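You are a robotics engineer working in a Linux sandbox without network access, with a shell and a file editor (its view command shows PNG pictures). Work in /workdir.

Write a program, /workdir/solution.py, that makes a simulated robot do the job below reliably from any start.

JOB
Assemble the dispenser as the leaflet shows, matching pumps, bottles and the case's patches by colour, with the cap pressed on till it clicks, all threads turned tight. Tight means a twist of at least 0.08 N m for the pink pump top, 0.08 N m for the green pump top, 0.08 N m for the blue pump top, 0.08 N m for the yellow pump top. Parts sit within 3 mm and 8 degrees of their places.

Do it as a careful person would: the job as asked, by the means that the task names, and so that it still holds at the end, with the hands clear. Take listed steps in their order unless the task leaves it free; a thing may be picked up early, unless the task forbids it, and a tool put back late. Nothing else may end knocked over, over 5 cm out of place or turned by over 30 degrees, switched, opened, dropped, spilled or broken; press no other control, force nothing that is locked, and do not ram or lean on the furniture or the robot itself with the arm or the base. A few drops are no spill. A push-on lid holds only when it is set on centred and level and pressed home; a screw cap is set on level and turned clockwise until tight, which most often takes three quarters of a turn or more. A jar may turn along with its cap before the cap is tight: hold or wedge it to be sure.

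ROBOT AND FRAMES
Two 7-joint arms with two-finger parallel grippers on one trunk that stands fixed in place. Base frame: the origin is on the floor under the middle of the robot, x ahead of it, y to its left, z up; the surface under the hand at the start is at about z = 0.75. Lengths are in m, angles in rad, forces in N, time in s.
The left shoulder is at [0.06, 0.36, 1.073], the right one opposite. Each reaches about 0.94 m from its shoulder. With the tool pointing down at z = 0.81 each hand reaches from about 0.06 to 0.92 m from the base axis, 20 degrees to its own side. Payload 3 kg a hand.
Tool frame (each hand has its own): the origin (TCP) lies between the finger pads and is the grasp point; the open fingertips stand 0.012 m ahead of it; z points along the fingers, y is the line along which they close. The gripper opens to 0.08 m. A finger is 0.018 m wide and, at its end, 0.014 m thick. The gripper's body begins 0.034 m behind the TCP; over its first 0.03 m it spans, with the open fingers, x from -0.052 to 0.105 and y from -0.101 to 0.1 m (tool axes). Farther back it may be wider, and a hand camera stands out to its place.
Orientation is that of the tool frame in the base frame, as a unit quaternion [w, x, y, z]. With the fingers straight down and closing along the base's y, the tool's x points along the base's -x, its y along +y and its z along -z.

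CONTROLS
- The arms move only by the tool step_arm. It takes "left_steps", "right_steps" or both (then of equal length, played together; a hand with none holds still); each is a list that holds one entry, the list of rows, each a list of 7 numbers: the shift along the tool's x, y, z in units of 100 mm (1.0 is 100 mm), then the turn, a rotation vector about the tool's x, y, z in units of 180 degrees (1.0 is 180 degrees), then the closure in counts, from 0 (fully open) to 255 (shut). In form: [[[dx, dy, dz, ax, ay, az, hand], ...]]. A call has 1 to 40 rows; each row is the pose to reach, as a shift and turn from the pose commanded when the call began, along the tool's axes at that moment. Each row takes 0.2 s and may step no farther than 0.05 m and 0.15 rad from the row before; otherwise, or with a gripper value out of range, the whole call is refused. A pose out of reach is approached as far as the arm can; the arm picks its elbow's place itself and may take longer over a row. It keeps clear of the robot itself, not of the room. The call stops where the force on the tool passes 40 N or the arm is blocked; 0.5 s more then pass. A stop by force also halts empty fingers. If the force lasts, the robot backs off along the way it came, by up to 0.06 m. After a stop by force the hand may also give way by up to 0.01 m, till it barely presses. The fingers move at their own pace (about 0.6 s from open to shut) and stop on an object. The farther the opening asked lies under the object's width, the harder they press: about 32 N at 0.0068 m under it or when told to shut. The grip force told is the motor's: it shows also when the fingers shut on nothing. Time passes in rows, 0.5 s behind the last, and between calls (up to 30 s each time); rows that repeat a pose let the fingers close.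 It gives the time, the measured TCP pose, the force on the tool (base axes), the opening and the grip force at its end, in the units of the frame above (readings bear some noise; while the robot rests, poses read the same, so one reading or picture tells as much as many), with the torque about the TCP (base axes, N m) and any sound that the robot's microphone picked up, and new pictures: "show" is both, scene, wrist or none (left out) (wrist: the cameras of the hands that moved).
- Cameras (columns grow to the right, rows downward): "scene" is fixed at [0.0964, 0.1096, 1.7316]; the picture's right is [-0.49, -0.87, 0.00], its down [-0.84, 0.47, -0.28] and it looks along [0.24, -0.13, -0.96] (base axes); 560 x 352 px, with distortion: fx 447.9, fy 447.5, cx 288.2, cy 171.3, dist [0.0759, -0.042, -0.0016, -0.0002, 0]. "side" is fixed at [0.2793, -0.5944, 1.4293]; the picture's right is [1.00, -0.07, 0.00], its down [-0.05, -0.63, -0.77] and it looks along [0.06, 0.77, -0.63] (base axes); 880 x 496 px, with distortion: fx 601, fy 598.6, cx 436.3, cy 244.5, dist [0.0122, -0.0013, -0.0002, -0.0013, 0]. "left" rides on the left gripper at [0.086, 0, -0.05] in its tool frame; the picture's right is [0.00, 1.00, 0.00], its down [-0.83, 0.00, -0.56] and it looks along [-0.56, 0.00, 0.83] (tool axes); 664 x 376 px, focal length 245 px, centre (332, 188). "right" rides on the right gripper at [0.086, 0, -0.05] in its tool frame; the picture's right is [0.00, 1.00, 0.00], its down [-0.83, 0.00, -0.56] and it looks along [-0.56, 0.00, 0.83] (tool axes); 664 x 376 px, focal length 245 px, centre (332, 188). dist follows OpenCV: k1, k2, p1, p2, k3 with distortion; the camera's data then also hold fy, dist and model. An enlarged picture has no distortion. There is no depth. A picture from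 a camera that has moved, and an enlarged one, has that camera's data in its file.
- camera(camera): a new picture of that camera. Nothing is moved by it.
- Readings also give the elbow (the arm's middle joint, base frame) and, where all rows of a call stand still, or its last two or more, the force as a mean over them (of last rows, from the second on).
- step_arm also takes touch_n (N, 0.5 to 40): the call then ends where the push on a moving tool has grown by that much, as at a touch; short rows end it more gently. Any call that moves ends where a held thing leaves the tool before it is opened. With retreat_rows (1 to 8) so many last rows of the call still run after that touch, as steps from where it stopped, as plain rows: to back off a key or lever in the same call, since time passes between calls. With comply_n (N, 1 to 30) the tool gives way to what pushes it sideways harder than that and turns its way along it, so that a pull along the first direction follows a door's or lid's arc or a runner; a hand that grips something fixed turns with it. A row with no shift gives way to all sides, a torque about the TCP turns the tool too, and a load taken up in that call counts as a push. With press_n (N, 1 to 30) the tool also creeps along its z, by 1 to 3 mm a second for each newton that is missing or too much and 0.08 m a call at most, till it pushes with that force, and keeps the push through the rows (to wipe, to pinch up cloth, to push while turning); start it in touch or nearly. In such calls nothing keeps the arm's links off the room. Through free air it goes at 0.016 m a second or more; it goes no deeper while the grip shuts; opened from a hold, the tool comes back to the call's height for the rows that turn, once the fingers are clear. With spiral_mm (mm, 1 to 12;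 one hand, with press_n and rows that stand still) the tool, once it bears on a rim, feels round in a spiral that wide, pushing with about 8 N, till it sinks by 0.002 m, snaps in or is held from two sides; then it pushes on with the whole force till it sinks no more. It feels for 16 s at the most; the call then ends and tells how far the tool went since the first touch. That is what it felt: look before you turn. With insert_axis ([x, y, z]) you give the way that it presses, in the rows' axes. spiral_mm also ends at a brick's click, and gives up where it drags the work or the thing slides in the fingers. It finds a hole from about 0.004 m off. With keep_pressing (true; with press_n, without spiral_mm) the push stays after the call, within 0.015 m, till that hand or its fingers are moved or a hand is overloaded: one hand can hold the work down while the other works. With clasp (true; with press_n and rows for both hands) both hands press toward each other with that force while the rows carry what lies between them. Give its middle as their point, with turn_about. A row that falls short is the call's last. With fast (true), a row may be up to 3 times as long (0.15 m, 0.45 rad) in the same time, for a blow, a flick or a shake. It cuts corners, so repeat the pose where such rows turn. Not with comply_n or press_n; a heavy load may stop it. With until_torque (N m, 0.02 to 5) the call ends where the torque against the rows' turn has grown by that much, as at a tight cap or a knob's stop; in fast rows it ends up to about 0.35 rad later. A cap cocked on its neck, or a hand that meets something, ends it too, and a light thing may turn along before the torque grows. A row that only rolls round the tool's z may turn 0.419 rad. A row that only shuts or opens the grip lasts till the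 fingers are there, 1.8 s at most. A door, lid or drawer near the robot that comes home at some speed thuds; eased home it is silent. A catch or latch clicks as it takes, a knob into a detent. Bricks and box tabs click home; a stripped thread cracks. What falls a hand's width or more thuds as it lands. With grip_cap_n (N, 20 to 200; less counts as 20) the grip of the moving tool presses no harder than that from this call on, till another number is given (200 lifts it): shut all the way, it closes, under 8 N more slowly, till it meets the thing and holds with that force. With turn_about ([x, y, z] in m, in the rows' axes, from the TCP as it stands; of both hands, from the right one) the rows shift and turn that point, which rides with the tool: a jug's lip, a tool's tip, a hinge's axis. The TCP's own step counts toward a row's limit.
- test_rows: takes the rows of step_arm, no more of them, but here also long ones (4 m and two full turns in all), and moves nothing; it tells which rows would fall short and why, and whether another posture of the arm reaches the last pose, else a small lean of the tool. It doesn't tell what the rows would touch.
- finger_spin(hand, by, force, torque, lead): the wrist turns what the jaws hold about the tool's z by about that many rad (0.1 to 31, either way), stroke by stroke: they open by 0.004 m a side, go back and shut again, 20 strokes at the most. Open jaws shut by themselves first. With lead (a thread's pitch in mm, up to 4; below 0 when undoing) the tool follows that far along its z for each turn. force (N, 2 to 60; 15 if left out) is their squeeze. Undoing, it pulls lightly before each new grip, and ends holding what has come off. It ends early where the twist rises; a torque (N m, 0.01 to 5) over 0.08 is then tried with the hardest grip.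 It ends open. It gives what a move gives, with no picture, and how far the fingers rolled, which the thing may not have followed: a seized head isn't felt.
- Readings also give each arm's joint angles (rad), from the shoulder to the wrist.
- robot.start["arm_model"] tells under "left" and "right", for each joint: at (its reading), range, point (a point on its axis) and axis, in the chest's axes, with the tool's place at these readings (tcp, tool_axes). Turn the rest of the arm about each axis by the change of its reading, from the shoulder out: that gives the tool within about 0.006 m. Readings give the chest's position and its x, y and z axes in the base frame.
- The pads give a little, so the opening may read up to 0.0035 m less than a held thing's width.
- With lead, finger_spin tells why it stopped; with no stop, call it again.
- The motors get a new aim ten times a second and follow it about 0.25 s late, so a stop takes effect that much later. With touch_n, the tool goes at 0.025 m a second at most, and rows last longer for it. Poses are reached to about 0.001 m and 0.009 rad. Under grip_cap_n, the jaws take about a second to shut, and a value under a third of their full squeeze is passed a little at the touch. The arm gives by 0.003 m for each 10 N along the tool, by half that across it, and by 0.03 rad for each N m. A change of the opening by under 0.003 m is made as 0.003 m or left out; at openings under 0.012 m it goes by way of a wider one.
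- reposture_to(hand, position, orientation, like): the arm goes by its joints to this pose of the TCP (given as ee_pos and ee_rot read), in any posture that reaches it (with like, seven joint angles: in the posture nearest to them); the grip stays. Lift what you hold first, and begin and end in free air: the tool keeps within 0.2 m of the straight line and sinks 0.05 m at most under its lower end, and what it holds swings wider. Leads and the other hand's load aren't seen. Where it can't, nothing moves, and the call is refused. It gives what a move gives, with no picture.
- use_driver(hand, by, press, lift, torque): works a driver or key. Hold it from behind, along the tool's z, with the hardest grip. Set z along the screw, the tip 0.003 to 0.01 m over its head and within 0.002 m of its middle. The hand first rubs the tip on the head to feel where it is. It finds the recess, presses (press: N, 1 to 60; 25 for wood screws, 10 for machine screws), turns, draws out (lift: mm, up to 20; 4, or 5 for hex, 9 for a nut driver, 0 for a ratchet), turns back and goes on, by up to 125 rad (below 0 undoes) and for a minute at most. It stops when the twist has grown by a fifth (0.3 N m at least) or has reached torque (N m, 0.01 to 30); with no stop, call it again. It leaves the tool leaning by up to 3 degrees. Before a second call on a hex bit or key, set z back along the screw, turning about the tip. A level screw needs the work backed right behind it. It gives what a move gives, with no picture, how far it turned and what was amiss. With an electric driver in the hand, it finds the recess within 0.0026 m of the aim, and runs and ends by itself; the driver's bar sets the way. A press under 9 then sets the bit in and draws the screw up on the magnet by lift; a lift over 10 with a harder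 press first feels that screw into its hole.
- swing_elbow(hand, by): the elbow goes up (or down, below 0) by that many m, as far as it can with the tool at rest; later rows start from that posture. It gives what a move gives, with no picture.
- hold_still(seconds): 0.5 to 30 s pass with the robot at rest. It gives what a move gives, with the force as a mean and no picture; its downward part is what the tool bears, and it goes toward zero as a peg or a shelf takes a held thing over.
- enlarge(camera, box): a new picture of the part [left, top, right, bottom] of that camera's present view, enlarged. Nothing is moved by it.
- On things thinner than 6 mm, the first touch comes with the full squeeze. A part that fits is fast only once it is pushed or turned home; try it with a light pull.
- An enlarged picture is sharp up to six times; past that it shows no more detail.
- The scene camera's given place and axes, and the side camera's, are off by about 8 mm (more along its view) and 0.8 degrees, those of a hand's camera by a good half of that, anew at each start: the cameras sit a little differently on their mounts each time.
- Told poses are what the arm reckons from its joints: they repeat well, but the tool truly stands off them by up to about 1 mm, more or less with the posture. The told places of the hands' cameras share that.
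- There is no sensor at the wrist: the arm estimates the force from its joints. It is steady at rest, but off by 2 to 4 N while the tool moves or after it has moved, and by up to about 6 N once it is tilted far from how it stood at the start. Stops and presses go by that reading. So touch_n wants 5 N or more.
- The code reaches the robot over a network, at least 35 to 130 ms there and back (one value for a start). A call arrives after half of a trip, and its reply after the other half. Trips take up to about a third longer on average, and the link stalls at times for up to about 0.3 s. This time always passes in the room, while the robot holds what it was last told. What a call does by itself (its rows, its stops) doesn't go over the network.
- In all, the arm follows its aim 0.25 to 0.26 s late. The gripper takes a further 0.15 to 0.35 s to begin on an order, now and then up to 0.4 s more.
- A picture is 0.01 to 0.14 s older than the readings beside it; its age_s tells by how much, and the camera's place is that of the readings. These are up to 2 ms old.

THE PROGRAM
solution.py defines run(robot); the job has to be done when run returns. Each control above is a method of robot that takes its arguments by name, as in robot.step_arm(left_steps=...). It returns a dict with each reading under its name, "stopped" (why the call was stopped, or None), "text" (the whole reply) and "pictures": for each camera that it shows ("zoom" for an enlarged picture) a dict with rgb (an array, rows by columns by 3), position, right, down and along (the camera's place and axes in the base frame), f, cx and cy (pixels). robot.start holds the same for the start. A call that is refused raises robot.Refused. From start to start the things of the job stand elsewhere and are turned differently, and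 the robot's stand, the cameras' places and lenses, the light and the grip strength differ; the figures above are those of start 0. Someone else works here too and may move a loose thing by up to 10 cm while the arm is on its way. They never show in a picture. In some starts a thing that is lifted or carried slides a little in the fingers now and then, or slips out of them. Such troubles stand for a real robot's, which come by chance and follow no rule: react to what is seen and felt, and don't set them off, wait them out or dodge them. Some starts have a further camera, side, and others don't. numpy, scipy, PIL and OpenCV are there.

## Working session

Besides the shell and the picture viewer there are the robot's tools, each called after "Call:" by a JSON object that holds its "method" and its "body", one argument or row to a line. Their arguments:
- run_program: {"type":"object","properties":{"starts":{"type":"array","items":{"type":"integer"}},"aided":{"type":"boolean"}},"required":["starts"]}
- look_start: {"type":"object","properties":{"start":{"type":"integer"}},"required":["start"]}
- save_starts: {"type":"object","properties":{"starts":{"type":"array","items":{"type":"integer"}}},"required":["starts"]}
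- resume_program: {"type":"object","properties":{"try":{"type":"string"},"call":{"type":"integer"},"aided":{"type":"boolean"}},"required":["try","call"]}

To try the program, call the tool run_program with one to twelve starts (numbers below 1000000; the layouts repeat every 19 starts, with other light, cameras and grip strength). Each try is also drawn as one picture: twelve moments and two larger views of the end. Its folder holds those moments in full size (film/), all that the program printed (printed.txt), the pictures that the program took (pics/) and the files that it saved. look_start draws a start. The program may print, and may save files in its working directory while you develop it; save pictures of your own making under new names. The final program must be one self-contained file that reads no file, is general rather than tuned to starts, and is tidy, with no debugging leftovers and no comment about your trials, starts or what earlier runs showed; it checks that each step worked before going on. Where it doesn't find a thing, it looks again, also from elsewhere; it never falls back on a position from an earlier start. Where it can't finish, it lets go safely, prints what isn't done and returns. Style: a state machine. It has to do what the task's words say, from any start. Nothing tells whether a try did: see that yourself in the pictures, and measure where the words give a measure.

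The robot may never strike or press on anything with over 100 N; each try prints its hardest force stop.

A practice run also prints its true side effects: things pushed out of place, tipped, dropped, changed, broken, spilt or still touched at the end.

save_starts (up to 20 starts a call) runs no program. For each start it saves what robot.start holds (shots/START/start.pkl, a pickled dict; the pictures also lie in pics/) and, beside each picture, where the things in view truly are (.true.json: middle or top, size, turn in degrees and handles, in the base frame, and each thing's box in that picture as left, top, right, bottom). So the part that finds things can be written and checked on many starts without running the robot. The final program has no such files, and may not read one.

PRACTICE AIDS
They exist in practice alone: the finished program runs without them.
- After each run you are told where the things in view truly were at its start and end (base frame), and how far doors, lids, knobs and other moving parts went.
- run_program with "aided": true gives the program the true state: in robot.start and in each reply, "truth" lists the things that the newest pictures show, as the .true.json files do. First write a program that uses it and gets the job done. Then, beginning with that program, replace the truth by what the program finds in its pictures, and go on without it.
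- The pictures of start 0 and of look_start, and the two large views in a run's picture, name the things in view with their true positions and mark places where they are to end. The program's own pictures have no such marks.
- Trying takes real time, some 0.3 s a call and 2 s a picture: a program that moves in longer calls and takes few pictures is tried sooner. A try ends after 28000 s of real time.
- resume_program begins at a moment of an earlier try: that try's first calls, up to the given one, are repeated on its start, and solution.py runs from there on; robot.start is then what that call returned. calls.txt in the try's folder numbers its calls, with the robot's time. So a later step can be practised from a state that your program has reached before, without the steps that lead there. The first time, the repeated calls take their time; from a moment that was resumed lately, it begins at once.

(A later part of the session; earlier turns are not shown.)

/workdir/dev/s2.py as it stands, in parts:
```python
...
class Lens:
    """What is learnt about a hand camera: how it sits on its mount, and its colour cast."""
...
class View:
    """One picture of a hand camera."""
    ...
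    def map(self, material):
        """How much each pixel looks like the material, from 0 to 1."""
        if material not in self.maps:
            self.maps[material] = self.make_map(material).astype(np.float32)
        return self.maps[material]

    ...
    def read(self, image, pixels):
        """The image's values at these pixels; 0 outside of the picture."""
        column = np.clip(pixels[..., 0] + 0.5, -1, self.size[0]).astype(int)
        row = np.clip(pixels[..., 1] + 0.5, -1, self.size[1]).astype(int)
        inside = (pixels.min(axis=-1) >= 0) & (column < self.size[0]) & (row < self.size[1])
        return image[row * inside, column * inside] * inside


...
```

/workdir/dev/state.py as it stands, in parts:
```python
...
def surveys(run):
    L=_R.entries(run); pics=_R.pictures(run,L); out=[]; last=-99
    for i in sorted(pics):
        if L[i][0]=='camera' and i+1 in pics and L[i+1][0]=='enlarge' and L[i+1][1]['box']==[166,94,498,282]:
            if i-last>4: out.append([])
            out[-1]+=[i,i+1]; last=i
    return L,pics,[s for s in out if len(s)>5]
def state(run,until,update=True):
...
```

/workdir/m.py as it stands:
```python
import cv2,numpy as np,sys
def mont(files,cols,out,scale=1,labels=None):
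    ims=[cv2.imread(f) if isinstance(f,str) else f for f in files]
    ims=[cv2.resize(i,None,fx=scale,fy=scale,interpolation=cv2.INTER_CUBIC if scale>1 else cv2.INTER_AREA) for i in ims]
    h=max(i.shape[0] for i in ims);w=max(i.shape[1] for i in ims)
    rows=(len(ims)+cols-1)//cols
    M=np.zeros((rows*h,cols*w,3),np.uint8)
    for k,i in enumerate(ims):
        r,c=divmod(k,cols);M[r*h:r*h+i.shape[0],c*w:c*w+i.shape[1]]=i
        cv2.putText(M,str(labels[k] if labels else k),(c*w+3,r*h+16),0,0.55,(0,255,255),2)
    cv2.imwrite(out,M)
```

Call:
{"method": "run_program", "body": {
  "starts": [101,102,103,104,105,106,107,108],
  "aided": true
}}

```text
start 101: the program ran to its end; ended at 594 s after 307 calls; force stops 0; side effects: none; picture: runs/020_start101/film.png
truly, at the start (base frame, m): dispenser case middle [0.73, 0.0, 0.78], turned -116.0 degrees; pink travel bottle middle [0.723, 0.153, 0.806], turned -85.0 degrees; green travel bottle middle [0.668, 0.356, 0.762], turned 149.0 degrees; blue travel bottle middle [0.728, 0.099, 0.806], turned -85.0 degrees; yellow travel bottle middle [0.718, 0.207, 0.806], turned -85.0 degrees; pink pump top middle [0.716, -0.162, 0.819], turned -96.0 degrees; green pump top middle [0.705, -0.27, 0.819], turned -96.0 degrees; blue pump top middle [0.721, -0.109, 0.819], turned -96.0 degrees; yellow pump top middle [0.71, -0.216, 0.819], turned -96.0 degrees; dispenser cap middle [0.66, 0.138, 0.796], turned 114.0 degrees; bottle board middle [0.681, 0.176, 0.763], turned -85.0 degrees; pump rack middle [0.713, -0.189, 0.794], turned -96.0 degrees
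truly, at the end (base frame, m): dispenser case middle [0.731, 0.002, 0.78], turned -120.0 degrees; pink travel bottle middle [0.726, 0.019, 0.797], turned -30.0 degrees; green travel bottle middle [0.713, -0.002, 0.797], turned -30.0 degrees; blue travel bottle middle [0.736, -0.015, 0.797], turned 60.0 degrees; yellow travel bottle middle [0.749, 0.007, 0.797], turned 150.0 degrees; pink pump top middle [0.726, 0.02, 0.813], turned -119.0 degrees; green pump top middle [0.713, -0.002, 0.813], turned -115.0 degrees; blue pump top middle [0.735, -0.015, 0.813], turned -119.0 degrees; yellow pump top middle [0.748, 0.007, 0.813], turned -136.0 degrees; dispenser cap middle [0.731, 0.002, 0.835], turned 60.0 degrees; dispenser leaflet middle [0.912, 0.0, 0.883], turned -90.0 degrees; pump rack middle [0.713, -0.189, 0.794], turned -96.0 degrees; bottle board middle [0.681, 0.178, 0.763], turned -85.0 degrees; right desk drawer middle [0.74, -0.003, 0.649], slid to 0.0 (shut 0.0, open 0.35); pointed cap middle [1.077, -0.065, 0.841], turned -90.0 degrees; hand soap pump middle [1.076, -0.186, 0.937], slid to -0.0 (shut 0.0, open 0.013)
truly, parts that move: right desk drawer slides from 0 (shut) to 350 (open) mm: 0 at the start, 0 to 0 on the way, 0 at the end; hand soap pump slides from 0 (shut) to 13 (open) mm: -0 at the start, -0 to -0 on the way, -0 at the end; left desk drawer slides from 0 (shut) to 350 (open) mm: 0 at the start, 0 to 0 on the way, 0 at the end
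[6] Setback (look over the table): the board is not to be seen
[303]       HEARD snap call 303
[307] The dispenser is assembled.
[307] END calls 307 t=594 r=971

start 102: the program ran to its end; ended at 593 s after 303 calls; force stops 0; side effects: none; picture: runs/020_start102/film.png
truly, at the start (base frame, m): dispenser case middle [0.398, -0.018, 0.78], turned -97.0 degrees; pink travel bottle middle [0.385, 0.138, 0.806], turned -83.0 degrees; green travel bottle middle [0.373, 0.246, 0.806], turned -83.0 degrees; blue travel bottle middle [0.392, 0.085, 0.806], turned -83.0 degrees; yellow travel bottle middle [0.415, 0.206, 0.806], turned -28.0 degrees; pink pump top middle [0.358, -0.161, 0.819], turned -99.0 degrees; green pump top middle [0.342, -0.268, 0.819], turned -99.0 degrees; blue pump top middle [0.367, -0.108, 0.819], turned -99.0 degrees; yellow pump top middle [0.35, -0.214, 0.819], turned -99.0 degrees; dispenser cap middle [0.248, 0.133, 0.793], turned -31.0 degrees; dispenser leaflet middle [0.555, 0.017, 0.883], turned -91.0 degrees; hand soap pump middle [0.726, -0.186, 0.937], slid to -0.0 (shut 0.0, open 0.013); hand soap bottle collar middle [0.734, -0.193, 0.836], turned -132.0 degrees; bottle board middle [0.343, 0.161, 0.763], turned -83.0 degrees; crumpled tissue middle [0.622, 0.319, 0.757], its own corners [[0.555, 0.332, 0.76], [0.608, 0.255, 0.758], [0.688, 0.299, 0.756], [0.653, 0.386, 0.755]], 74% lying open; hand soap bottle middle [0.734, -0.193, 0.828], turned -132.0 degrees
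truly, at the end (base frame, m): dispenser case middle [0.397, -0.023, 0.78], turned -95.0 degrees; pink travel bottle middle [0.385, -0.009, 0.797], turned -95.0 degrees; green travel bottle middle [0.383, -0.034, 0.797], turned -95.0 degrees; blue travel bottle middle [0.409, -0.036, 0.797], turned -95.0 degrees; yellow travel bottle middle [0.411, -0.01, 0.797], turned -95.0 degrees; pink pump top middle [0.384, -0.009, 0.813], turned -91.0 degrees; green pump top middle [0.383, -0.034, 0.813], turned -93.0 degrees; blue pump top middle [0.408, -0.036, 0.813], turned -93.0 degrees; yellow pump top middle [0.41, -0.01, 0.813], turned -90.0 degrees; dispenser cap middle [0.397, -0.023, 0.835], turned -5.0 degrees; dispenser leaflet middle [0.555, 0.017, 0.883], turned -91.0 degrees; pump rack middle [0.355, -0.187, 0.794], turned -99.0 degrees; bottle board middle [0.342, 0.161, 0.763], turned -83.0 degrees; right desk drawer middle [0.39, -0.003, 0.649], slid to 0.0 (shut 0.0, open 0.35); hand soap pump middle [0.726, -0.186, 0.937], slid to -0.0 (shut 0.0, open 0.013); pointed cap middle [0.726, -0.065, 0.841], turned -90.0 degrees
truly, parts that move: hand soap pump slides from 0 (shut) to 13 (open) mm: -0 at the start, -0 to -0 on the way, -0 at the end; sprayer button slides from 0 (shut) to 4 (open) mm: -0 at the start, -0 to -0 on the way, -0 at the end; right desk drawer slides from 0 (shut) to 350 (open) mm: 0 at the start, 0 to 0 on the way, 0 at the end
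[299]       HEARD snap call 299
[303] The dispenser is assembled.
[303] END calls 303 t=593 r=1003

start 103: the program ran to its end; ended at 672 s after 355 calls; force stops 0; side effects: none; picture: runs/020_start103/film.png
truly, at the start (base frame, m): dispenser case middle [0.5, 0.042, 0.78], turned -103.0 degrees; pink travel bottle middle [0.474, 0.186, 0.806], turned -97.0 degrees; green travel bottle middle [0.471, 0.387, 0.762], turned 10.0 degrees; blue travel bottle middle [0.467, 0.132, 0.806], turned -97.0 degrees; yellow travel bottle middle [0.481, 0.239, 0.806], turned -97.0 degrees; pink pump top middle [0.425, -0.122, 0.819], turned -84.0 degrees; green pump top middle [0.436, -0.23, 0.819], turned -84.0 degrees; blue pump top middle [0.42, -0.068, 0.819], turned -84.0 degrees; yellow pump top middle [0.431, -0.176, 0.819], turned -84.0 degrees; dispenser cap middle [0.384, 0.3, 0.796], turned 48.0 degrees; hand soap pump middle [0.826, -0.136, 0.937], slid to -0.0 (shut 0.0, open 0.013); hand soap bottle collar middle [0.834, -0.143, 0.836], turned -132.0 degrees; hand soap bottle middle [0.834, -0.143, 0.828], turned -132.0 degrees; round cap middle [0.833, -0.05, 0.829], turned -82.0 degrees; dispenser leaflet middle [0.654, 0.062, 0.883], turned -90.0 degrees; pointed cap middle [0.827, -0.015, 0.841], turned -90.0 degrees
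truly, at the end (base frame, m): dispenser case middle [0.5, 0.042, 0.78], turned -103.0 degrees; pink travel bottle middle [0.49, 0.058, 0.797], turned -103.0 degrees; green travel bottle middle [0.485, 0.033, 0.797], turned 167.0 degrees; blue travel bottle middle [0.51, 0.028, 0.797], turned -103.0 degrees; yellow travel bottle middle [0.516, 0.052, 0.797], turned -103.0 degrees; pink pump top middle [0.49, 0.058, 0.813], turned -102.0 degrees; green pump top middle [0.485, 0.033, 0.813], turned -101.0 degrees; blue pump top middle [0.509, 0.028, 0.813], turned -103.0 degrees; yellow pump top middle [0.516, 0.053, 0.813], turned -101.0 degrees; dispenser cap middle [0.5, 0.042, 0.835], turned 77.0 degrees; dispenser leaflet middle [0.654, 0.062, 0.883], turned -90.0 degrees; pump rack middle [0.428, -0.149, 0.794], turned -84.0 degrees; bottle board middle [0.436, 0.218, 0.763], turned -98.0 degrees; right desk drawer middle [0.49, 0.047, 0.649], slid to 0.0 (shut 0.0, open 0.35); pointed cap middle [0.827, -0.015, 0.841], turned -90.0 degrees; hand soap pump middle [0.826, -0.136, 0.937], slid to -0.0 (shut 0.0, open 0.013)
truly, parts that move: hand soap pump slides from 0 (shut) to 13 (open) mm: -0 at the start, -0 to -0 on the way, -0 at the end; right desk drawer slides from 0 (shut) to 350 (open) mm: 0 at the start, 0 to 0 on the way, 0 at the end
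[225] Setback (move the green pump): the green pump is not where it was
[248] Setback (move the green pump): the green pump is not where it was
[351]       HEARD snap call 351
[355] The dispenser is assembled.
[355] END calls 355 t=672 r=1108

start 104: the program ran to its end; ended at 678 s after 371 calls; force stops 0; side effects: none; picture: runs/020_start104/film.png
truly, at the start (base frame, m): dispenser case middle [0.413, -0.01, 0.78], turned -71.0 degrees; pink travel bottle middle [0.431, 0.144, 0.806], turned -92.0 degrees; green travel bottle middle [0.475, 0.245, 0.806], turned 128.0 degrees; blue travel bottle middle [0.463, 0.073, 0.806], turned 80.0 degrees; yellow travel bottle middle [0.467, 0.199, 0.806], turned -65.0 degrees; pink pump top middle [0.375, -0.159, 0.819], turned -86.0 degrees; green pump top middle [0.382, -0.267, 0.819], turned -86.0 degrees; blue pump top middle [0.371, -0.105, 0.819], turned -86.0 degrees; yellow pump top middle [0.378, -0.213, 0.819], turned -86.0 degrees; dispenser cap middle [0.318, 0.113, 0.796], turned -140.0 degrees; dispenser leaflet middle [0.601, -0.003, 0.883], turned -90.0 degrees; hand soap pump middle [0.776, -0.186, 0.937], slid to -0.0 (shut 0.0, open 0.013); crumpled tissue middle [0.672, 0.319, 0.757], its own corners [[0.605, 0.332, 0.76], [0.658, 0.255, 0.758], [0.738, 0.299, 0.756], [0.703, 0.386, 0.755]], 74% lying open; hand soap bottle collar middle [0.784, -0.193, 0.836], turned -132.0 degrees; leather pouch middle [0.803, 0.098, 0.789]; USB plug middle [0.816, 0.246, 0.758], turned 82.0 degrees
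truly, at the end (base frame, m): dispenser case middle [0.417, -0.005, 0.78], turned -73.0 degrees; pink travel bottle middle [0.4, 0.003, 0.797], turned -163.0 degrees; green travel bottle middle [0.409, -0.021, 0.797], turned -73.0 degrees; blue travel bottle middle [0.433, -0.014, 0.797], turned 17.0 degrees; yellow travel bottle middle [0.425, 0.011, 0.797], turned 17.0 degrees; pink pump top middle [0.4, 0.003, 0.813], turned -67.0 degrees; green pump top middle [0.408, -0.021, 0.813], turned -70.0 degrees; blue pump top middle [0.433, -0.014, 0.813], turned -75.0 degrees; yellow pump top middle [0.425, 0.011, 0.813], turned -75.0 degrees; dispenser cap middle [0.417, -0.005, 0.835], turned -163.0 degrees; dispenser leaflet middle [0.601, -0.003, 0.883], turned -90.0 degrees; pump rack middle [0.377, -0.186, 0.794], turned -86.0 degrees; bottle board middle [0.392, 0.171, 0.763], turned -92.0 degrees; right desk drawer middle [0.44, -0.003, 0.649], slid to 0.0 (shut 0.0, open 0.35); pointed cap middle [0.776, -0.065, 0.841], turned -90.0 degrees; hand soap pump middle [0.776, -0.186, 0.937], slid to -0.0 (shut 0.0, open 0.013)
truly, parts that move: hand soap pump slides from 0 (shut) to 13 (open) mm: -0 at the start, -0 to -0 on the way, -0 at the end; sprayer button slides from 0 (shut) to 4 (open) mm: -0 at the start, -0 to -0 on the way, -0 at the end; right desk drawer slides from 0 (shut) to 350 (open) mm: 0 at the start, 0 to 0 on the way, 0 at the end
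[367]       HEARD snap call 367
[371] The dispenser is assembled.
[371] END calls 371 t=678 r=1141

start 105: the program ran to its end; ended at 691 s after 379 calls; force stops 0; side effects: none; picture: runs/020_start105/film.png
truly, at the start (base frame, m): dispenser case middle [0.402, -0.04, 0.78], turned -110.0 degrees; pink travel bottle middle [0.381, 0.124, 0.806], turned -82.0 degrees; green travel bottle middle [0.457, 0.271, 0.762], turned 126.0 degrees; blue travel bottle middle [0.389, 0.071, 0.806], turned -82.0 degrees; yellow travel bottle middle [0.373, 0.178, 0.806], turned -82.0 degrees; pink pump top middle [0.376, -0.211, 0.819], turned -87.0 degrees; green pump top middle [0.38, -0.319, 0.819], turned -87.0 degrees; blue pump top middle [0.373, -0.157, 0.819], turned -87.0 degrees; yellow pump top middle [0.378, -0.265, 0.819], turned -87.0 degrees; dispenser cap middle [0.273, 0.073, 0.796], turned 98.0 degrees; hand soap pump middle [0.726, -0.236, 0.937], slid to -0.0 (shut 0.0, open 0.013); hand soap bottle collar middle [0.734, -0.243, 0.836], turned -132.0 degrees; hand soap bottle middle [0.734, -0.243, 0.828], turned -132.0 degrees; leather pouch middle [0.753, 0.048, 0.789]; crumpled tissue middle [0.622, 0.269, 0.757], its own corners [[0.555, 0.282, 0.76], [0.608, 0.205, 0.758], [0.688, 0.249, 0.756], [0.653, 0.336, 0.755]], 74% lying open; dispenser leaflet middle [0.556, -0.042, 0.883], turned -91.0 degrees
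truly, at the end (base frame, m): dispenser case middle [0.402, -0.04, 0.78], turned -112.0 degrees; pink travel bottle middle [0.395, -0.023, 0.797], turned -22.0 degrees; green travel bottle middle [0.386, -0.047, 0.797], turned 158.0 degrees; blue travel bottle middle [0.409, -0.056, 0.797], turned -22.0 degrees; yellow travel bottle middle [0.419, -0.033, 0.797], turned -22.0 degrees; pink pump top middle [0.395, -0.022, 0.813], turned -112.0 degrees; green pump top middle [0.385, -0.046, 0.813], turned -109.0 degrees; blue pump top middle [0.409, -0.056, 0.813], turned -113.0 degrees; yellow pump top middle [0.419, -0.032, 0.813], turned -112.0 degrees; dispenser cap middle [0.402, -0.04, 0.835], turned 68.0 degrees; dispenser leaflet middle [0.556, -0.042, 0.883], turned -91.0 degrees; pump rack middle [0.377, -0.238, 0.794], turned -87.0 degrees; bottle board middle [0.338, 0.145, 0.763], turned -82.0 degrees; right desk drawer middle [0.39, -0.053, 0.649], slid to 0.0 (shut 0.0, open 0.35); hand soap pump middle [0.726, -0.236, 0.937], slid to -0.0 (shut 0.0, open 0.013); hand soap bottle collar middle [0.734, -0.243, 0.836], turned -132.0 degrees
truly, parts that move: hand soap pump slides from 0 (shut) to 13 (open) mm: -0 at the start, -0 to -0 on the way, -0 at the end; sprayer button slides from 0 (shut) to 4 (open) mm: -0 at the start, -0 to -0 on the way, -0 at the end; right desk drawer slides from 0 (shut) to 350 (open) mm: 0 at the start, 0 to 0 on the way, 0 at the end; left desk drawer slides from 0 (shut) to 350 (open) mm: 0 at the start, 0 to 0 on the way, 0 at the end
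[230]       HEARD thud, thud call 230
[230] Setback (move the green bottle): the left arm was stopped: stopped in row 10 (left hand): the held thing left the tool; the commanded pose is now the 
[375]       HEARD snap call 375
[379] The dispenser is assembled.
[379] END calls 379 t=691 r=1106

start 106: the program ran to its end; ended at 642 s after 338 calls; force stops 0; side effects: none; picture: runs/020_start106/film.png
truly, at the start (base frame, m): dispenser case middle [0.399, -0.116, 0.78], turned -88.0 degrees; pink travel bottle middle [0.365, 0.026, 0.806], turned -91.0 degrees; green travel bottle middle [0.469, 0.146, 0.762], turned -4.0 degrees; blue travel bottle middle [0.364, -0.028, 0.806], turned -91.0 degrees; yellow travel bottle middle [0.366, 0.08, 0.806], turned -91.0 degrees; pink pump top middle [0.356, -0.259, 0.819], turned -93.0 degrees; green pump top middle [0.351, -0.367, 0.819], turned -93.0 degrees; blue pump top middle [0.359, -0.205, 0.819], turned -93.0 degrees; yellow pump top middle [0.354, -0.313, 0.819], turned -93.0 degrees; dispenser cap middle [0.273, 0.018, 0.796], turned 134.0 degrees; pump rack middle [0.356, -0.286, 0.794], turned -93.0 degrees; dispenser leaflet middle [0.565, -0.11, 0.883], turned -90.0 degrees; hand soap pump middle [0.726, -0.286, 0.937], slid to -0.0 (shut 0.0, open 0.013); hand soap bottle collar middle [0.734, -0.293, 0.836], turned -132.0 degrees; crumpled tissue middle [0.622, 0.219, 0.757], its own corners [[0.555, 0.232, 0.76], [0.608, 0.155, 0.758], [0.688, 0.199, 0.756], [0.653, 0.286, 0.755]], 74% lying open; bottle board middle [0.325, 0.053, 0.763], turned -91.0 degrees
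truly, at the end (base frame, m): dispenser case middle [0.396, -0.116, 0.78], turned -88.0 degrees; pink travel bottle middle [0.383, -0.103, 0.797], turned -88.0 degrees; green travel bottle middle [0.383, -0.129, 0.797], turned -178.0 degrees; blue travel bottle middle [0.41, -0.128, 0.797], turned -88.0 degrees; yellow travel bottle middle [0.409, -0.102, 0.797], turned -88.0 degrees; pink pump top middle [0.383, -0.103, 0.813], turned -84.0 degrees; green pump top middle [0.383, -0.129, 0.813], turned -90.0 degrees; blue pump top middle [0.409, -0.128, 0.813], turned -87.0 degrees; yellow pump top middle [0.409, -0.102, 0.813], turned -91.0 degrees; dispenser cap middle [0.396, -0.116, 0.835], turned -178.0 degrees; dispenser leaflet middle [0.565, -0.11, 0.883], turned -90.0 degrees; pump rack middle [0.356, -0.286, 0.794], turned -93.0 degrees; bottle board middle [0.325, 0.053, 0.763], turned -91.0 degrees; right desk drawer middle [0.39, -0.103, 0.649], slid to 0.0 (shut 0.0, open 0.35); hand soap pump middle [0.726, -0.286, 0.937], slid to -0.0 (shut 0.0, open 0.013); pointed cap middle [0.726, -0.165, 0.841], turned -90.0 degrees
truly, parts that move: hand soap pump slides from 0 (shut) to 13 (open) mm: -0 at the start, -0 to -0 on the way, -0 at the end; sprayer button slides from 0 (shut) to 4 (open) mm: -0 at the start, -0 to -0 on the way, -0 at the end; right desk drawer slides from 0 (shut) to 350 (open) mm: 0 at the start, 0 to 0 on the way, 0 at the end; left desk drawer slides from 0 (shut) to 350 (open) mm: 0 at the start, 0 to 0 on the way, 0 at the end; laptop lid turns from 0 (shut) to 135 (open) degrees: -0 at the start, -0 to -0 on the way, -0 at the end
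[334]       HEARD snap call 334
[338] The dispenser is assembled.
[338] END calls 338 t=642 r=1044

start 107: the program ran to its end; ended at 624 s after 335 calls; force stops 0; side effects: none; picture: runs/020_start107/film.png
truly, at the start (base frame, m): dispenser case middle [0.545, 0.078, 0.78], turned -90.0 degrees; pink travel bottle middle [0.517, 0.229, 0.806], turned -96.0 degrees; green travel bottle middle [0.602, 0.41, 0.762], turned -27.0 degrees; blue travel bottle middle [0.511, 0.175, 0.806], turned -96.0 degrees; yellow travel bottle middle [0.523, 0.282, 0.806], turned -96.0 degrees; pink pump top middle [0.493, -0.073, 0.819], turned -101.0 degrees; green pump top middle [0.473, -0.179, 0.819], turned -101.0 degrees; blue pump top middle [0.503, -0.019, 0.819], turned -101.0 degrees; yellow pump top middle [0.483, -0.126, 0.819], turned -101.0 degrees; dispenser cap middle [0.426, 0.372, 0.793], turned 146.0 degrees; bottle board middle [0.48, 0.26, 0.763], turned -96.0 degrees; pump rack middle [0.489, -0.099, 0.794], turned -101.0 degrees; dispenser leaflet middle [0.689, -0.006, 0.883], turned -91.0 degrees; hand soap pump middle [0.876, -0.086, 0.937], slid to -0.0 (shut 0.0, open 0.013); crumpled tissue middle [0.772, 0.419, 0.757], its own corners [[0.705, 0.432, 0.76], [0.758, 0.355, 0.758], [0.838, 0.399, 0.756], [0.803, 0.486, 0.755]], 74% lying open; hand soap bottle collar middle [0.884, -0.093, 0.836], turned -132.0 degrees
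truly, at the end (base frame, m): dispenser case middle [0.545, 0.079, 0.78], turned -92.0 degrees; pink travel bottle middle [0.532, 0.092, 0.797], turned -92.0 degrees; green travel bottle middle [0.531, 0.066, 0.797], turned 179.0 degrees; blue travel bottle middle [0.557, 0.065, 0.797], turned -92.0 degrees; yellow travel bottle middle [0.558, 0.091, 0.797], turned -92.0 degrees; pink pump top middle [0.532, 0.092, 0.813], turned -90.0 degrees; green pump top middle [0.531, 0.066, 0.813], turned -86.0 degrees; blue pump top middle [0.557, 0.065, 0.813], turned -88.0 degrees; yellow pump top middle [0.557, 0.091, 0.813], turned -87.0 degrees; dispenser cap middle [0.545, 0.079, 0.835], turned 178.0 degrees; dispenser leaflet middle [0.689, -0.006, 0.883], turned -91.0 degrees; pump rack middle [0.489, -0.1, 0.794], turned -101.0 degrees; bottle board middle [0.48, 0.26, 0.763], turned -97.0 degrees; right desk drawer middle [0.54, 0.097, 0.649], slid to 0.0 (shut 0.0, open 0.35); hand soap pump middle [0.876, -0.086, 0.937], slid to -0.0 (shut 0.0, open 0.013); pointed cap middle [0.877, 0.035, 0.841], turned -90.0 degrees
truly, parts that move: hand soap pump slides from 0 (shut) to 13 (open) mm: -0 at the start, -0 to -0 on the way, -0 at the end; right desk drawer slides from 0 (shut) to 350 (open) mm: 0 at the start, 0 to 0 on the way, 0 at the end; left desk drawer slides from 0 (shut) to 350 (open) mm: 0 at the start, 0 to 0 on the way, 0 at the end
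[331]       HEARD snap call 331
[335] The dispenser is assembled.
[335] END calls 335 t=624 r=957

start 108: the program ran to its end; ended at 615 s after 313 calls; force stops 0; side effects: none; picture: runs/020_start108/film.png
truly, at the start (base frame, m): dispenser case middle [0.427, 0.082, 0.78], turned -97.0 degrees; pink travel bottle middle [0.417, 0.242, 0.806], turned -95.0 degrees; green travel bottle middle [0.398, 0.379, 0.806], turned -123.0 degrees; blue travel bottle middle [0.412, 0.188, 0.806], turned -95.0 degrees; yellow travel bottle middle [0.422, 0.296, 0.806], turned -95.0 degrees; pink pump top middle [0.402, -0.075, 0.819], turned -101.0 degrees; green pump top middle [0.38, -0.181, 0.819], turned -101.0 degrees; blue pump top middle [0.412, -0.022, 0.819], turned -101.0 degrees; yellow pump top middle [0.391, -0.128, 0.819], turned -101.0 degrees; dispenser cap middle [0.309, 0.318, 0.796], turned 90.0 degrees; crumpled tissue middle [0.672, 0.419, 0.757], its own corners [[0.605, 0.432, 0.76], [0.658, 0.355, 0.758], [0.738, 0.399, 0.756], [0.703, 0.486, 0.755]], 74% lying open; hand soap pump middle [0.776, -0.086, 0.937], slid to -0.0 (shut 0.0, open 0.013); dispenser leaflet middle [0.595, 0.09, 0.883], turned -93.0 degrees; bottle board middle [0.379, 0.273, 0.763], turned -95.0 degrees; pump rack middle [0.397, -0.101, 0.794], turned -101.0 degrees; hand soap bottle collar middle [0.784, -0.093, 0.836], turned -132.0 degrees
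truly, at the end (base frame, m): dispenser case middle [0.429, 0.083, 0.78], turned -98.0 degrees; pink travel bottle middle [0.418, 0.097, 0.797], turned -98.0 degrees; green travel bottle middle [0.415, 0.072, 0.797], turned -8.0 degrees; blue travel bottle middle [0.44, 0.068, 0.797], turned -98.0 degrees; yellow travel bottle middle [0.444, 0.094, 0.797], turned -97.0 degrees; pink pump top middle [0.418, 0.097, 0.813], turned -94.0 degrees; green pump top middle [0.414, 0.072, 0.813], turned -94.0 degrees; blue pump top middle [0.44, 0.068, 0.813], turned -96.0 degrees; yellow pump top middle [0.443, 0.094, 0.813], turned -93.0 degrees; dispenser cap middle [0.429, 0.083, 0.835], turned 82.0 degrees; dispenser leaflet middle [0.595, 0.09, 0.883], turned -93.0 degrees; pump rack middle [0.397, -0.101, 0.794], turned -101.0 degrees; bottle board middle [0.379, 0.272, 0.763], turned -95.0 degrees; right desk drawer middle [0.44, 0.097, 0.649], slid to 0.0 (shut 0.0, open 0.35); hand soap pump middle [0.776, -0.086, 0.937], slid to -0.0 (shut 0.0, open 0.013); pointed cap middle [0.777, 0.035, 0.841], turned -90.0 degrees
truly, parts that move: hand soap pump slides from 0 (shut) to 13 (open) mm: -0 at the start, -0 to -0 on the way, -0 at the end; sprayer button slides from 0 (shut) to 4 (open) mm: -0 at the start, -0 to -0 on the way, -0 at the end; right desk drawer slides from 0 (shut) to 350 (open) mm: 0 at the start, 0 to 0 on the way, 0 at the end
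[309]       HEARD snap call 309
[313] The dispenser is assembled.
[313] END calls 313 t=615 r=1001
```

```bash
cd /workdir; sed -n 1,48p runs/020_start101/trace.txt | cut -c1-170; echo ......; grep -n "Setback" -B6 -A3 runs/020_start103/trace.txt | cut -c1-170; echo ......;  grep -n "Setback" -B8 -A22 runs/020_start105/trace.txt | cut -c1-170
```

```text
[0 t=0 r=0] prepare: look over the table
[2 t=5 r=3] survey: look over the table
    measure board q 0.32 moved [10.7 -2.6  0. ] [ 0.7327 -0.2238  0.75  ] y42 t0.0 ERR [  51.7 -399.8    0. ] yaw 37 tilt 0
    measure board q 0.36 moved [-1.6  9.2  0. ] [ 0.7848 -0.2327  0.75  ] y-51 t0.0 ERR [ 103.8 -408.7    0. ] yaw -56 tilt 0
    measure board q 0.14 moved [ 6.3 -4.8  0. ] [0.21   0.5704 0.75  ] y8 t0.0 ERR [-471.   394.4    0. ] yaw 3 tilt 0
Setback (look over the table): the board is not to be seen
[6 t=9 r=11] recover: look over the table
[7 t=11 r=11] survey: look over the table
    measure board q 0.72 moved [ 4.6 -2.9  0. ] [0.6826 0.1809 0.75  ] y6 t0.0 ERR [1.6 4.9 0. ] yaw 1 tilt 0
    measure board q 0.55 moved [ 6.6 -2.2  0. ] [ 0.7487 -0.1867  0.75  ] y-5 t0.0 ERR [  67.7 -362.7    0. ] yaw -10 tilt 0
    measure board q 0.45 moved [ 0.5 -2.7  0. ] [ 0.7408 -0.2614  0.75  ] y-7 t0.0 ERR [  59.8 -437.4    0. ] yaw -12 tilt 0
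     board [0.6807 0.1758 0.75  ] y5 t0.0 ERR [-0.3 -0.2  0. ] yaw 0 tilt 0
     rack [ 0.7138 -0.1917  0.75  ] y-6 t0.0 ERR [ 0.8 -2.7  0. ] yaw 0 tilt 0
     case [ 0.7292 -0.0003  0.75  ] y-26 t0.0 ERR [-0.8 -0.3  0. ] yaw -0 tilt 0
     yellow bottle [0.7174 0.2061 0.762 ] y95 t0.0 ERR [-0.6 -0.9  0.5] yaw -0 tilt 0
     blue bottle [0.7272 0.0987 0.762 ] y5 t0.0 ERR [-0.8 -0.3  0.5] yaw -0 tilt 0
     pink bottle [0.7225 0.1524 0.762 ] y6 t0.0 ERR [-0.5 -0.6  0.5] yaw 1 tilt 0
     green bottle [0.6701 0.3116 0.7614] y93 t90.0 ERR [-0.4  0.1 -0.6] yaw 34 tilt 90
     yellow pump [ 0.7107 -0.218   0.838 ] y-6 t0.0 ERR [ 0.7 -2.   0.5] yaw 0 tilt 0
     blue pump [ 0.721  -0.1101  0.838 ] y-6 t0.0 ERR [ 0.  -1.1  0.5] yaw 0 tilt 0
     pink pump [ 0.7159 -0.1641  0.838 ] y-6 t0.0 ERR [-0.1 -2.1  0.5] yaw 0 tilt 0
     green pump [ 0.7059 -0.2721  0.838 ] y-6 t0.0 ERR [ 0.9 -2.1  0.5] yaw 0 tilt 0
     cap [0.6597 0.1376 0.762 ] y25 t0.0 ERR [-0.3 -0.4  0.5] yaw 1 tilt 0
[26 t=29 r=364] decide: look over the table
[27 t=29 r=376] approach: move the yellow pump
    grasp [0.     0.     0.0174] yaw -6 lean 38 w 0.019
    measure yellow pump q 0.85 moved [-0.7  1.1  0. ] [ 0.71   -0.2169  0.838 ] y-6 t0.0 ERR [-0.  -0.9  0.5] yaw 0 tilt 0
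    measure yellow pump q 0.79 moved [0.1 0.1 0. ] [ 0.7101 -0.2168  0.838 ] y-6 t0.0 ERR [ 0.1 -0.8  0.5] yaw 0 tilt 0
[32 t=68 r=384] grip: move the yellow pump
    feel False left [ 0.3 -0.4 -0.3] [0.5, -1.8, 1.0]
[35 t=72 r=388] carry: move the yellow pump
    goal [0.7174 0.2061 0.844 ] yaw -84 lean 38 w 0.0188
    load q 0.71 0.85 in hand [10.5 -0.1 12.7] [ 0.7096 -0.2171  0.921 ] y-6 t0.2 ERR [-0.4 -0.1  0.5] yaw 0 tilt 0
[39 t=78 r=397] insert: move the yellow pump
    load q 0.81 0.78 in hand [10.6 -0.2 13. ] [0.7179 0.2049 0.9273] y-84 t0.5 ERR [-1.2 -1.1  0.8] yaw 18 tilt 0
    measure yellow bottle q 0.92 moved [-0.7  0.9  0. ] [0.7167 0.207  0.762 ] y94 t0.0 ERR [-1.3 -0.   0.5] yaw -1 tilt 0
    settle miss [0.1 0.3 0.4]
    feel False left [0.4 0.  0.3] [0.2, -1.0, 2.0]
    load q 0.8 0.8 in hand [10.5 -0.2 13.1] [0.7174 0.2065 0.8746] y-85 t0.4 ERR [-0.5 -1.5  1.1] yaw 18 tilt 1
    measure yellow bottle q 0.92 moved [ 0.9 -2.1  0. ] [0.7177 0.2048 0.762 ] y96 t0.0 ERR [-0.3 -2.2  0.5] yaw 1 tilt 0
    settle miss [ 0.3  0.3 -0.1]
    feel True left [ 0.2 -0.2  5. ] [0.2, -0.7, 3.6]
[45 t=87 r=408] release: move the yellow pump
[47 t=90 r=411] check: move the yellow pump
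    measure yellow pump q 0.76 moved [-1.1  0.3 -0. ] [0.7166 0.2052 0.844 ] y-83 t0.7 ERR [-1.5 -1.6 -0.5] yaw 18 tilt 0
[48 t=90 r=412] decide: move the yellow pump
[48 t=90 r=412] approach: screw the yellow pump tight
    grasp [0.    0.    0.096] yaw 6 lean 0 w 0.019
......
193-    measure green bottle q 0.98 moved [ 0.8 -0.7  0. ] [0.487  0.2927 0.762 ] y-99 t0.0 ERR [ 0.  -1.3  0.5] yaw 0 tilt 0
194-[218 t=446 r=865] decide: move the green bottle
195-[219 t=446 r=866] approach: move the green pump
196-    grasp [0.     0.     0.0142] yaw -129 lean 0 w 0.019
197-    measure green pump q 0.54 moved [ 0.1 -0.4  0. ] [ 0.436  -0.2301  0.838 ] y6 t0.0 ERR [-0.  -1.1  0.5] yaw -0 tilt 0
198-    measure green pump q 0.48 moved [ 0.1 -0.   0. ] [ 0.4361 -0.2301  0.838 ] y6 t0.0 ERR [ 0.1 -1.1  0.5] yaw -0 tilt 0
199:Setback (move the green pump): the green pump is not where it was
200-[225 t=455 r=873] recover: move the green pump
201-[227 t=458 r=875] survey: move the green pump
202-     board [0.4358 0.2192 0.75  ] y-8 t0.0 ERR [-0.2  1.2  0. ] yaw -0 tilt 0
--
210-     cap [0.3839 0.3016 0.762 ] y48 t0.0 ERR [-0.1  0.6  0.5] yaw -0 tilt 0
211-[242 t=474 r=899] decide: move the green pump
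212-[243 t=474 r=903] approach: move the green pump
213-    grasp [0.     0.     0.0142] yaw -129 lean 0 w 0.019
214-    measure green pump q 0.55 moved [-0.7 -0.7  0. ] [ 0.4357 -0.2303  0.838 ] y6 t0.0 ERR [-0.3 -1.3  0.5] yaw -0 tilt 0
215-    measure green pump q 0.50 moved [0.2 0.1 0. ] [ 0.436  -0.2302  0.838 ] y6 t0.0 ERR [-0.  -1.2  0.5] yaw -0 tilt 0
216:Setback (move the green pump): the green pump is not where it was
217-[248 t=487 r=909] recover: move the green pump
218-[250 t=491 r=911] survey: move the green pump
219-     board [0.4357 0.2194 0.75  ] y-8 t0.0 ERR [-0.3  1.4  0. ] yaw -0 tilt 0
......
196-    measure green bottle q 0.93 moved [-0.1 -0.   0. ] [0.3614 0.4367 0.7614] y-0 t90.0 ERR [-1.1  0.5 -0.6] yaw -0 tilt 90
197-    measure green bottle q 0.93 moved [ 0.1 -0.1  0. ] [0.3616 0.4366 0.7614] y-0 t90.0 ERR [-0.9  0.5 -0.6] yaw -0 tilt 90
198-[224 t=433 r=826] grip: move the green bottle
199-    feel False left [ 0.4 -0.4 -0. ] [1.2, -1.0, 0.2]
200-[227 t=437 r=829] carry: move the green bottle
201-    goal [0.3647 0.2321 0.762 ] yaw -172 lean 49 w 0.0227
202-    load q 0.85 0.89 in hand [45.9  0.6 48.3] [0.3613 0.4363 0.7812] y-0 t89.8 ERR [-1.2  0.   0.3] yaw 19 tilt 90
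203-      HEARD thud, thud call 230
204:Setback (move the green bottle): the left arm was stopped: stopped in row 10 (left hand): the held thing left the tool; the commanded pose is now the measured one
205-[230 t=441 r=835] recover: move the green bottle
206-[232 t=444 r=837] survey: move the green bottle
207-     board [0.3365 0.1461 0.75  ] y8 t0.0 ERR [-0.5  1.1  0. ] yaw -0 tilt 0
208-     rack [ 0.3771 -0.2383  0.75  ] y2 t0.0 ERR [ 0.1 -0.3  0. ] yaw -1 tilt 0
209-     case [ 0.4004 -0.0383  0.75  ] y-22 t0.0 ERR [-0.6  0.7  0. ] yaw 1 tilt 0
210-     yellow bottle [ 0.417  -0.0314  0.752 ] y-22 t0.0 ERR [-1.   0.6 -0.5] yaw 1 tilt 0
211-     blue bottle [ 0.4073 -0.0549  0.752 ] y-22 t0.0 ERR [-0.7  0.1 -0.5] yaw 1 tilt 0
212-     pink bottle [ 0.3935 -0.0217  0.752 ] y-22 t0.0 ERR [-0.5  0.3 -0.5] yaw 1 tilt 0
213-     green bottle [0.3499 0.4526 0.7614] y14 t90.0 ERR [-1.   1.7 -0.6] yaw -10 tilt 90
214-     green pump [ 0.3803 -0.3186  0.838 ] y3 t0.0 ERR [0.3 0.4 0.5] yaw -0 tilt 0
215-     cap [0.2717 0.0743 0.762 ] y7 t0.0 ERR [-1.3  0.3  0.5] yaw 0 tilt 0
216-[250 t=460 r=871] decide: move the green bottle
217-[251 t=460 r=879] approach: move the green bottle
218-    grasp [-0.0032  0.      0.066 ] yaw 14 lean 0 w 0.023
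219-    measure green bottle q 0.95 moved [-0.1 -1.7  0. ] [0.3498 0.4509 0.7614] y14 t90.0 ERR [-1.1 -0.  -0.6] yaw -10 tilt 90
220-    measure green bottle q 0.94 moved [0.  0.1 0. ] [0.3498 0.4509 0.7614] y14 t90.0 ERR [-1.1  0.1 -0.6] yaw -10 tilt 90
221-[257 t=486 r=887] grip: move the green bottle
222-    feel False left [-0.1  0.1  0.4] [0.9, -1.0, 1.1]
223-[260 t=491 r=889] carry: move the green bottle
224-    goal [0.362  0.3461 0.7614] yaw 0 lean 0 w 0.0227
225-    load q 0.86 0.9 in hand [65.9  0.4  3.8] [0.35   0.4504 0.7808] y14 t89.7 ERR [-0.9 -0.4  0.1] yaw 20 tilt 90
226-[264 t=496 r=897] insert: move the green bottle
```

```bash
cd /workdir; cat > t8.py <<'EOF'
exec(open('/workdir/dev/state.py').read())
L,P,S=surveys('020_start101'); lens=Lens(); ims=[]
for i in sorted(P)[:2]:
    v=View(dict(list(L[i][2]['pictures'].values())[0],rgb=cv2.imread(P[i])[...,::-1].copy()),lens,0.08)
    ims+=[cv2.imread(P[i]),cv2.cvtColor((v.map('wood')*255).astype(np.uint8),cv2.COLOR_GRAY2BGR)]
L,P,S=surveys('020_start103'); lens=Lens(); View(dict(list(L[4][2]['pictures'].values())[0],rgb=cv2.imread(P[4])[...,::-1].copy()),lens,0.08)
i=max(j for j in P if j<=225); v=View(dict(list(L[i][2]['pictures'].values())[0],rgb=cv2.imread(P[i])[...,::-1].copy()),lens,0.036)
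ims+=[cv2.imread(P[i]),cv2.cvtColor((v.map('green')*255).astype(np.uint8),cv2.COLOR_GRAY2BGR)]
mont(ims,2,'v1.png')
EOF
export OMP_NUM_THREADS=1 OPENBLAS_NUM_THREADS=1; time python3 t8.py
```

```text
real	0m1.222s
user	0m0.899s
sys	0m0.131s
```

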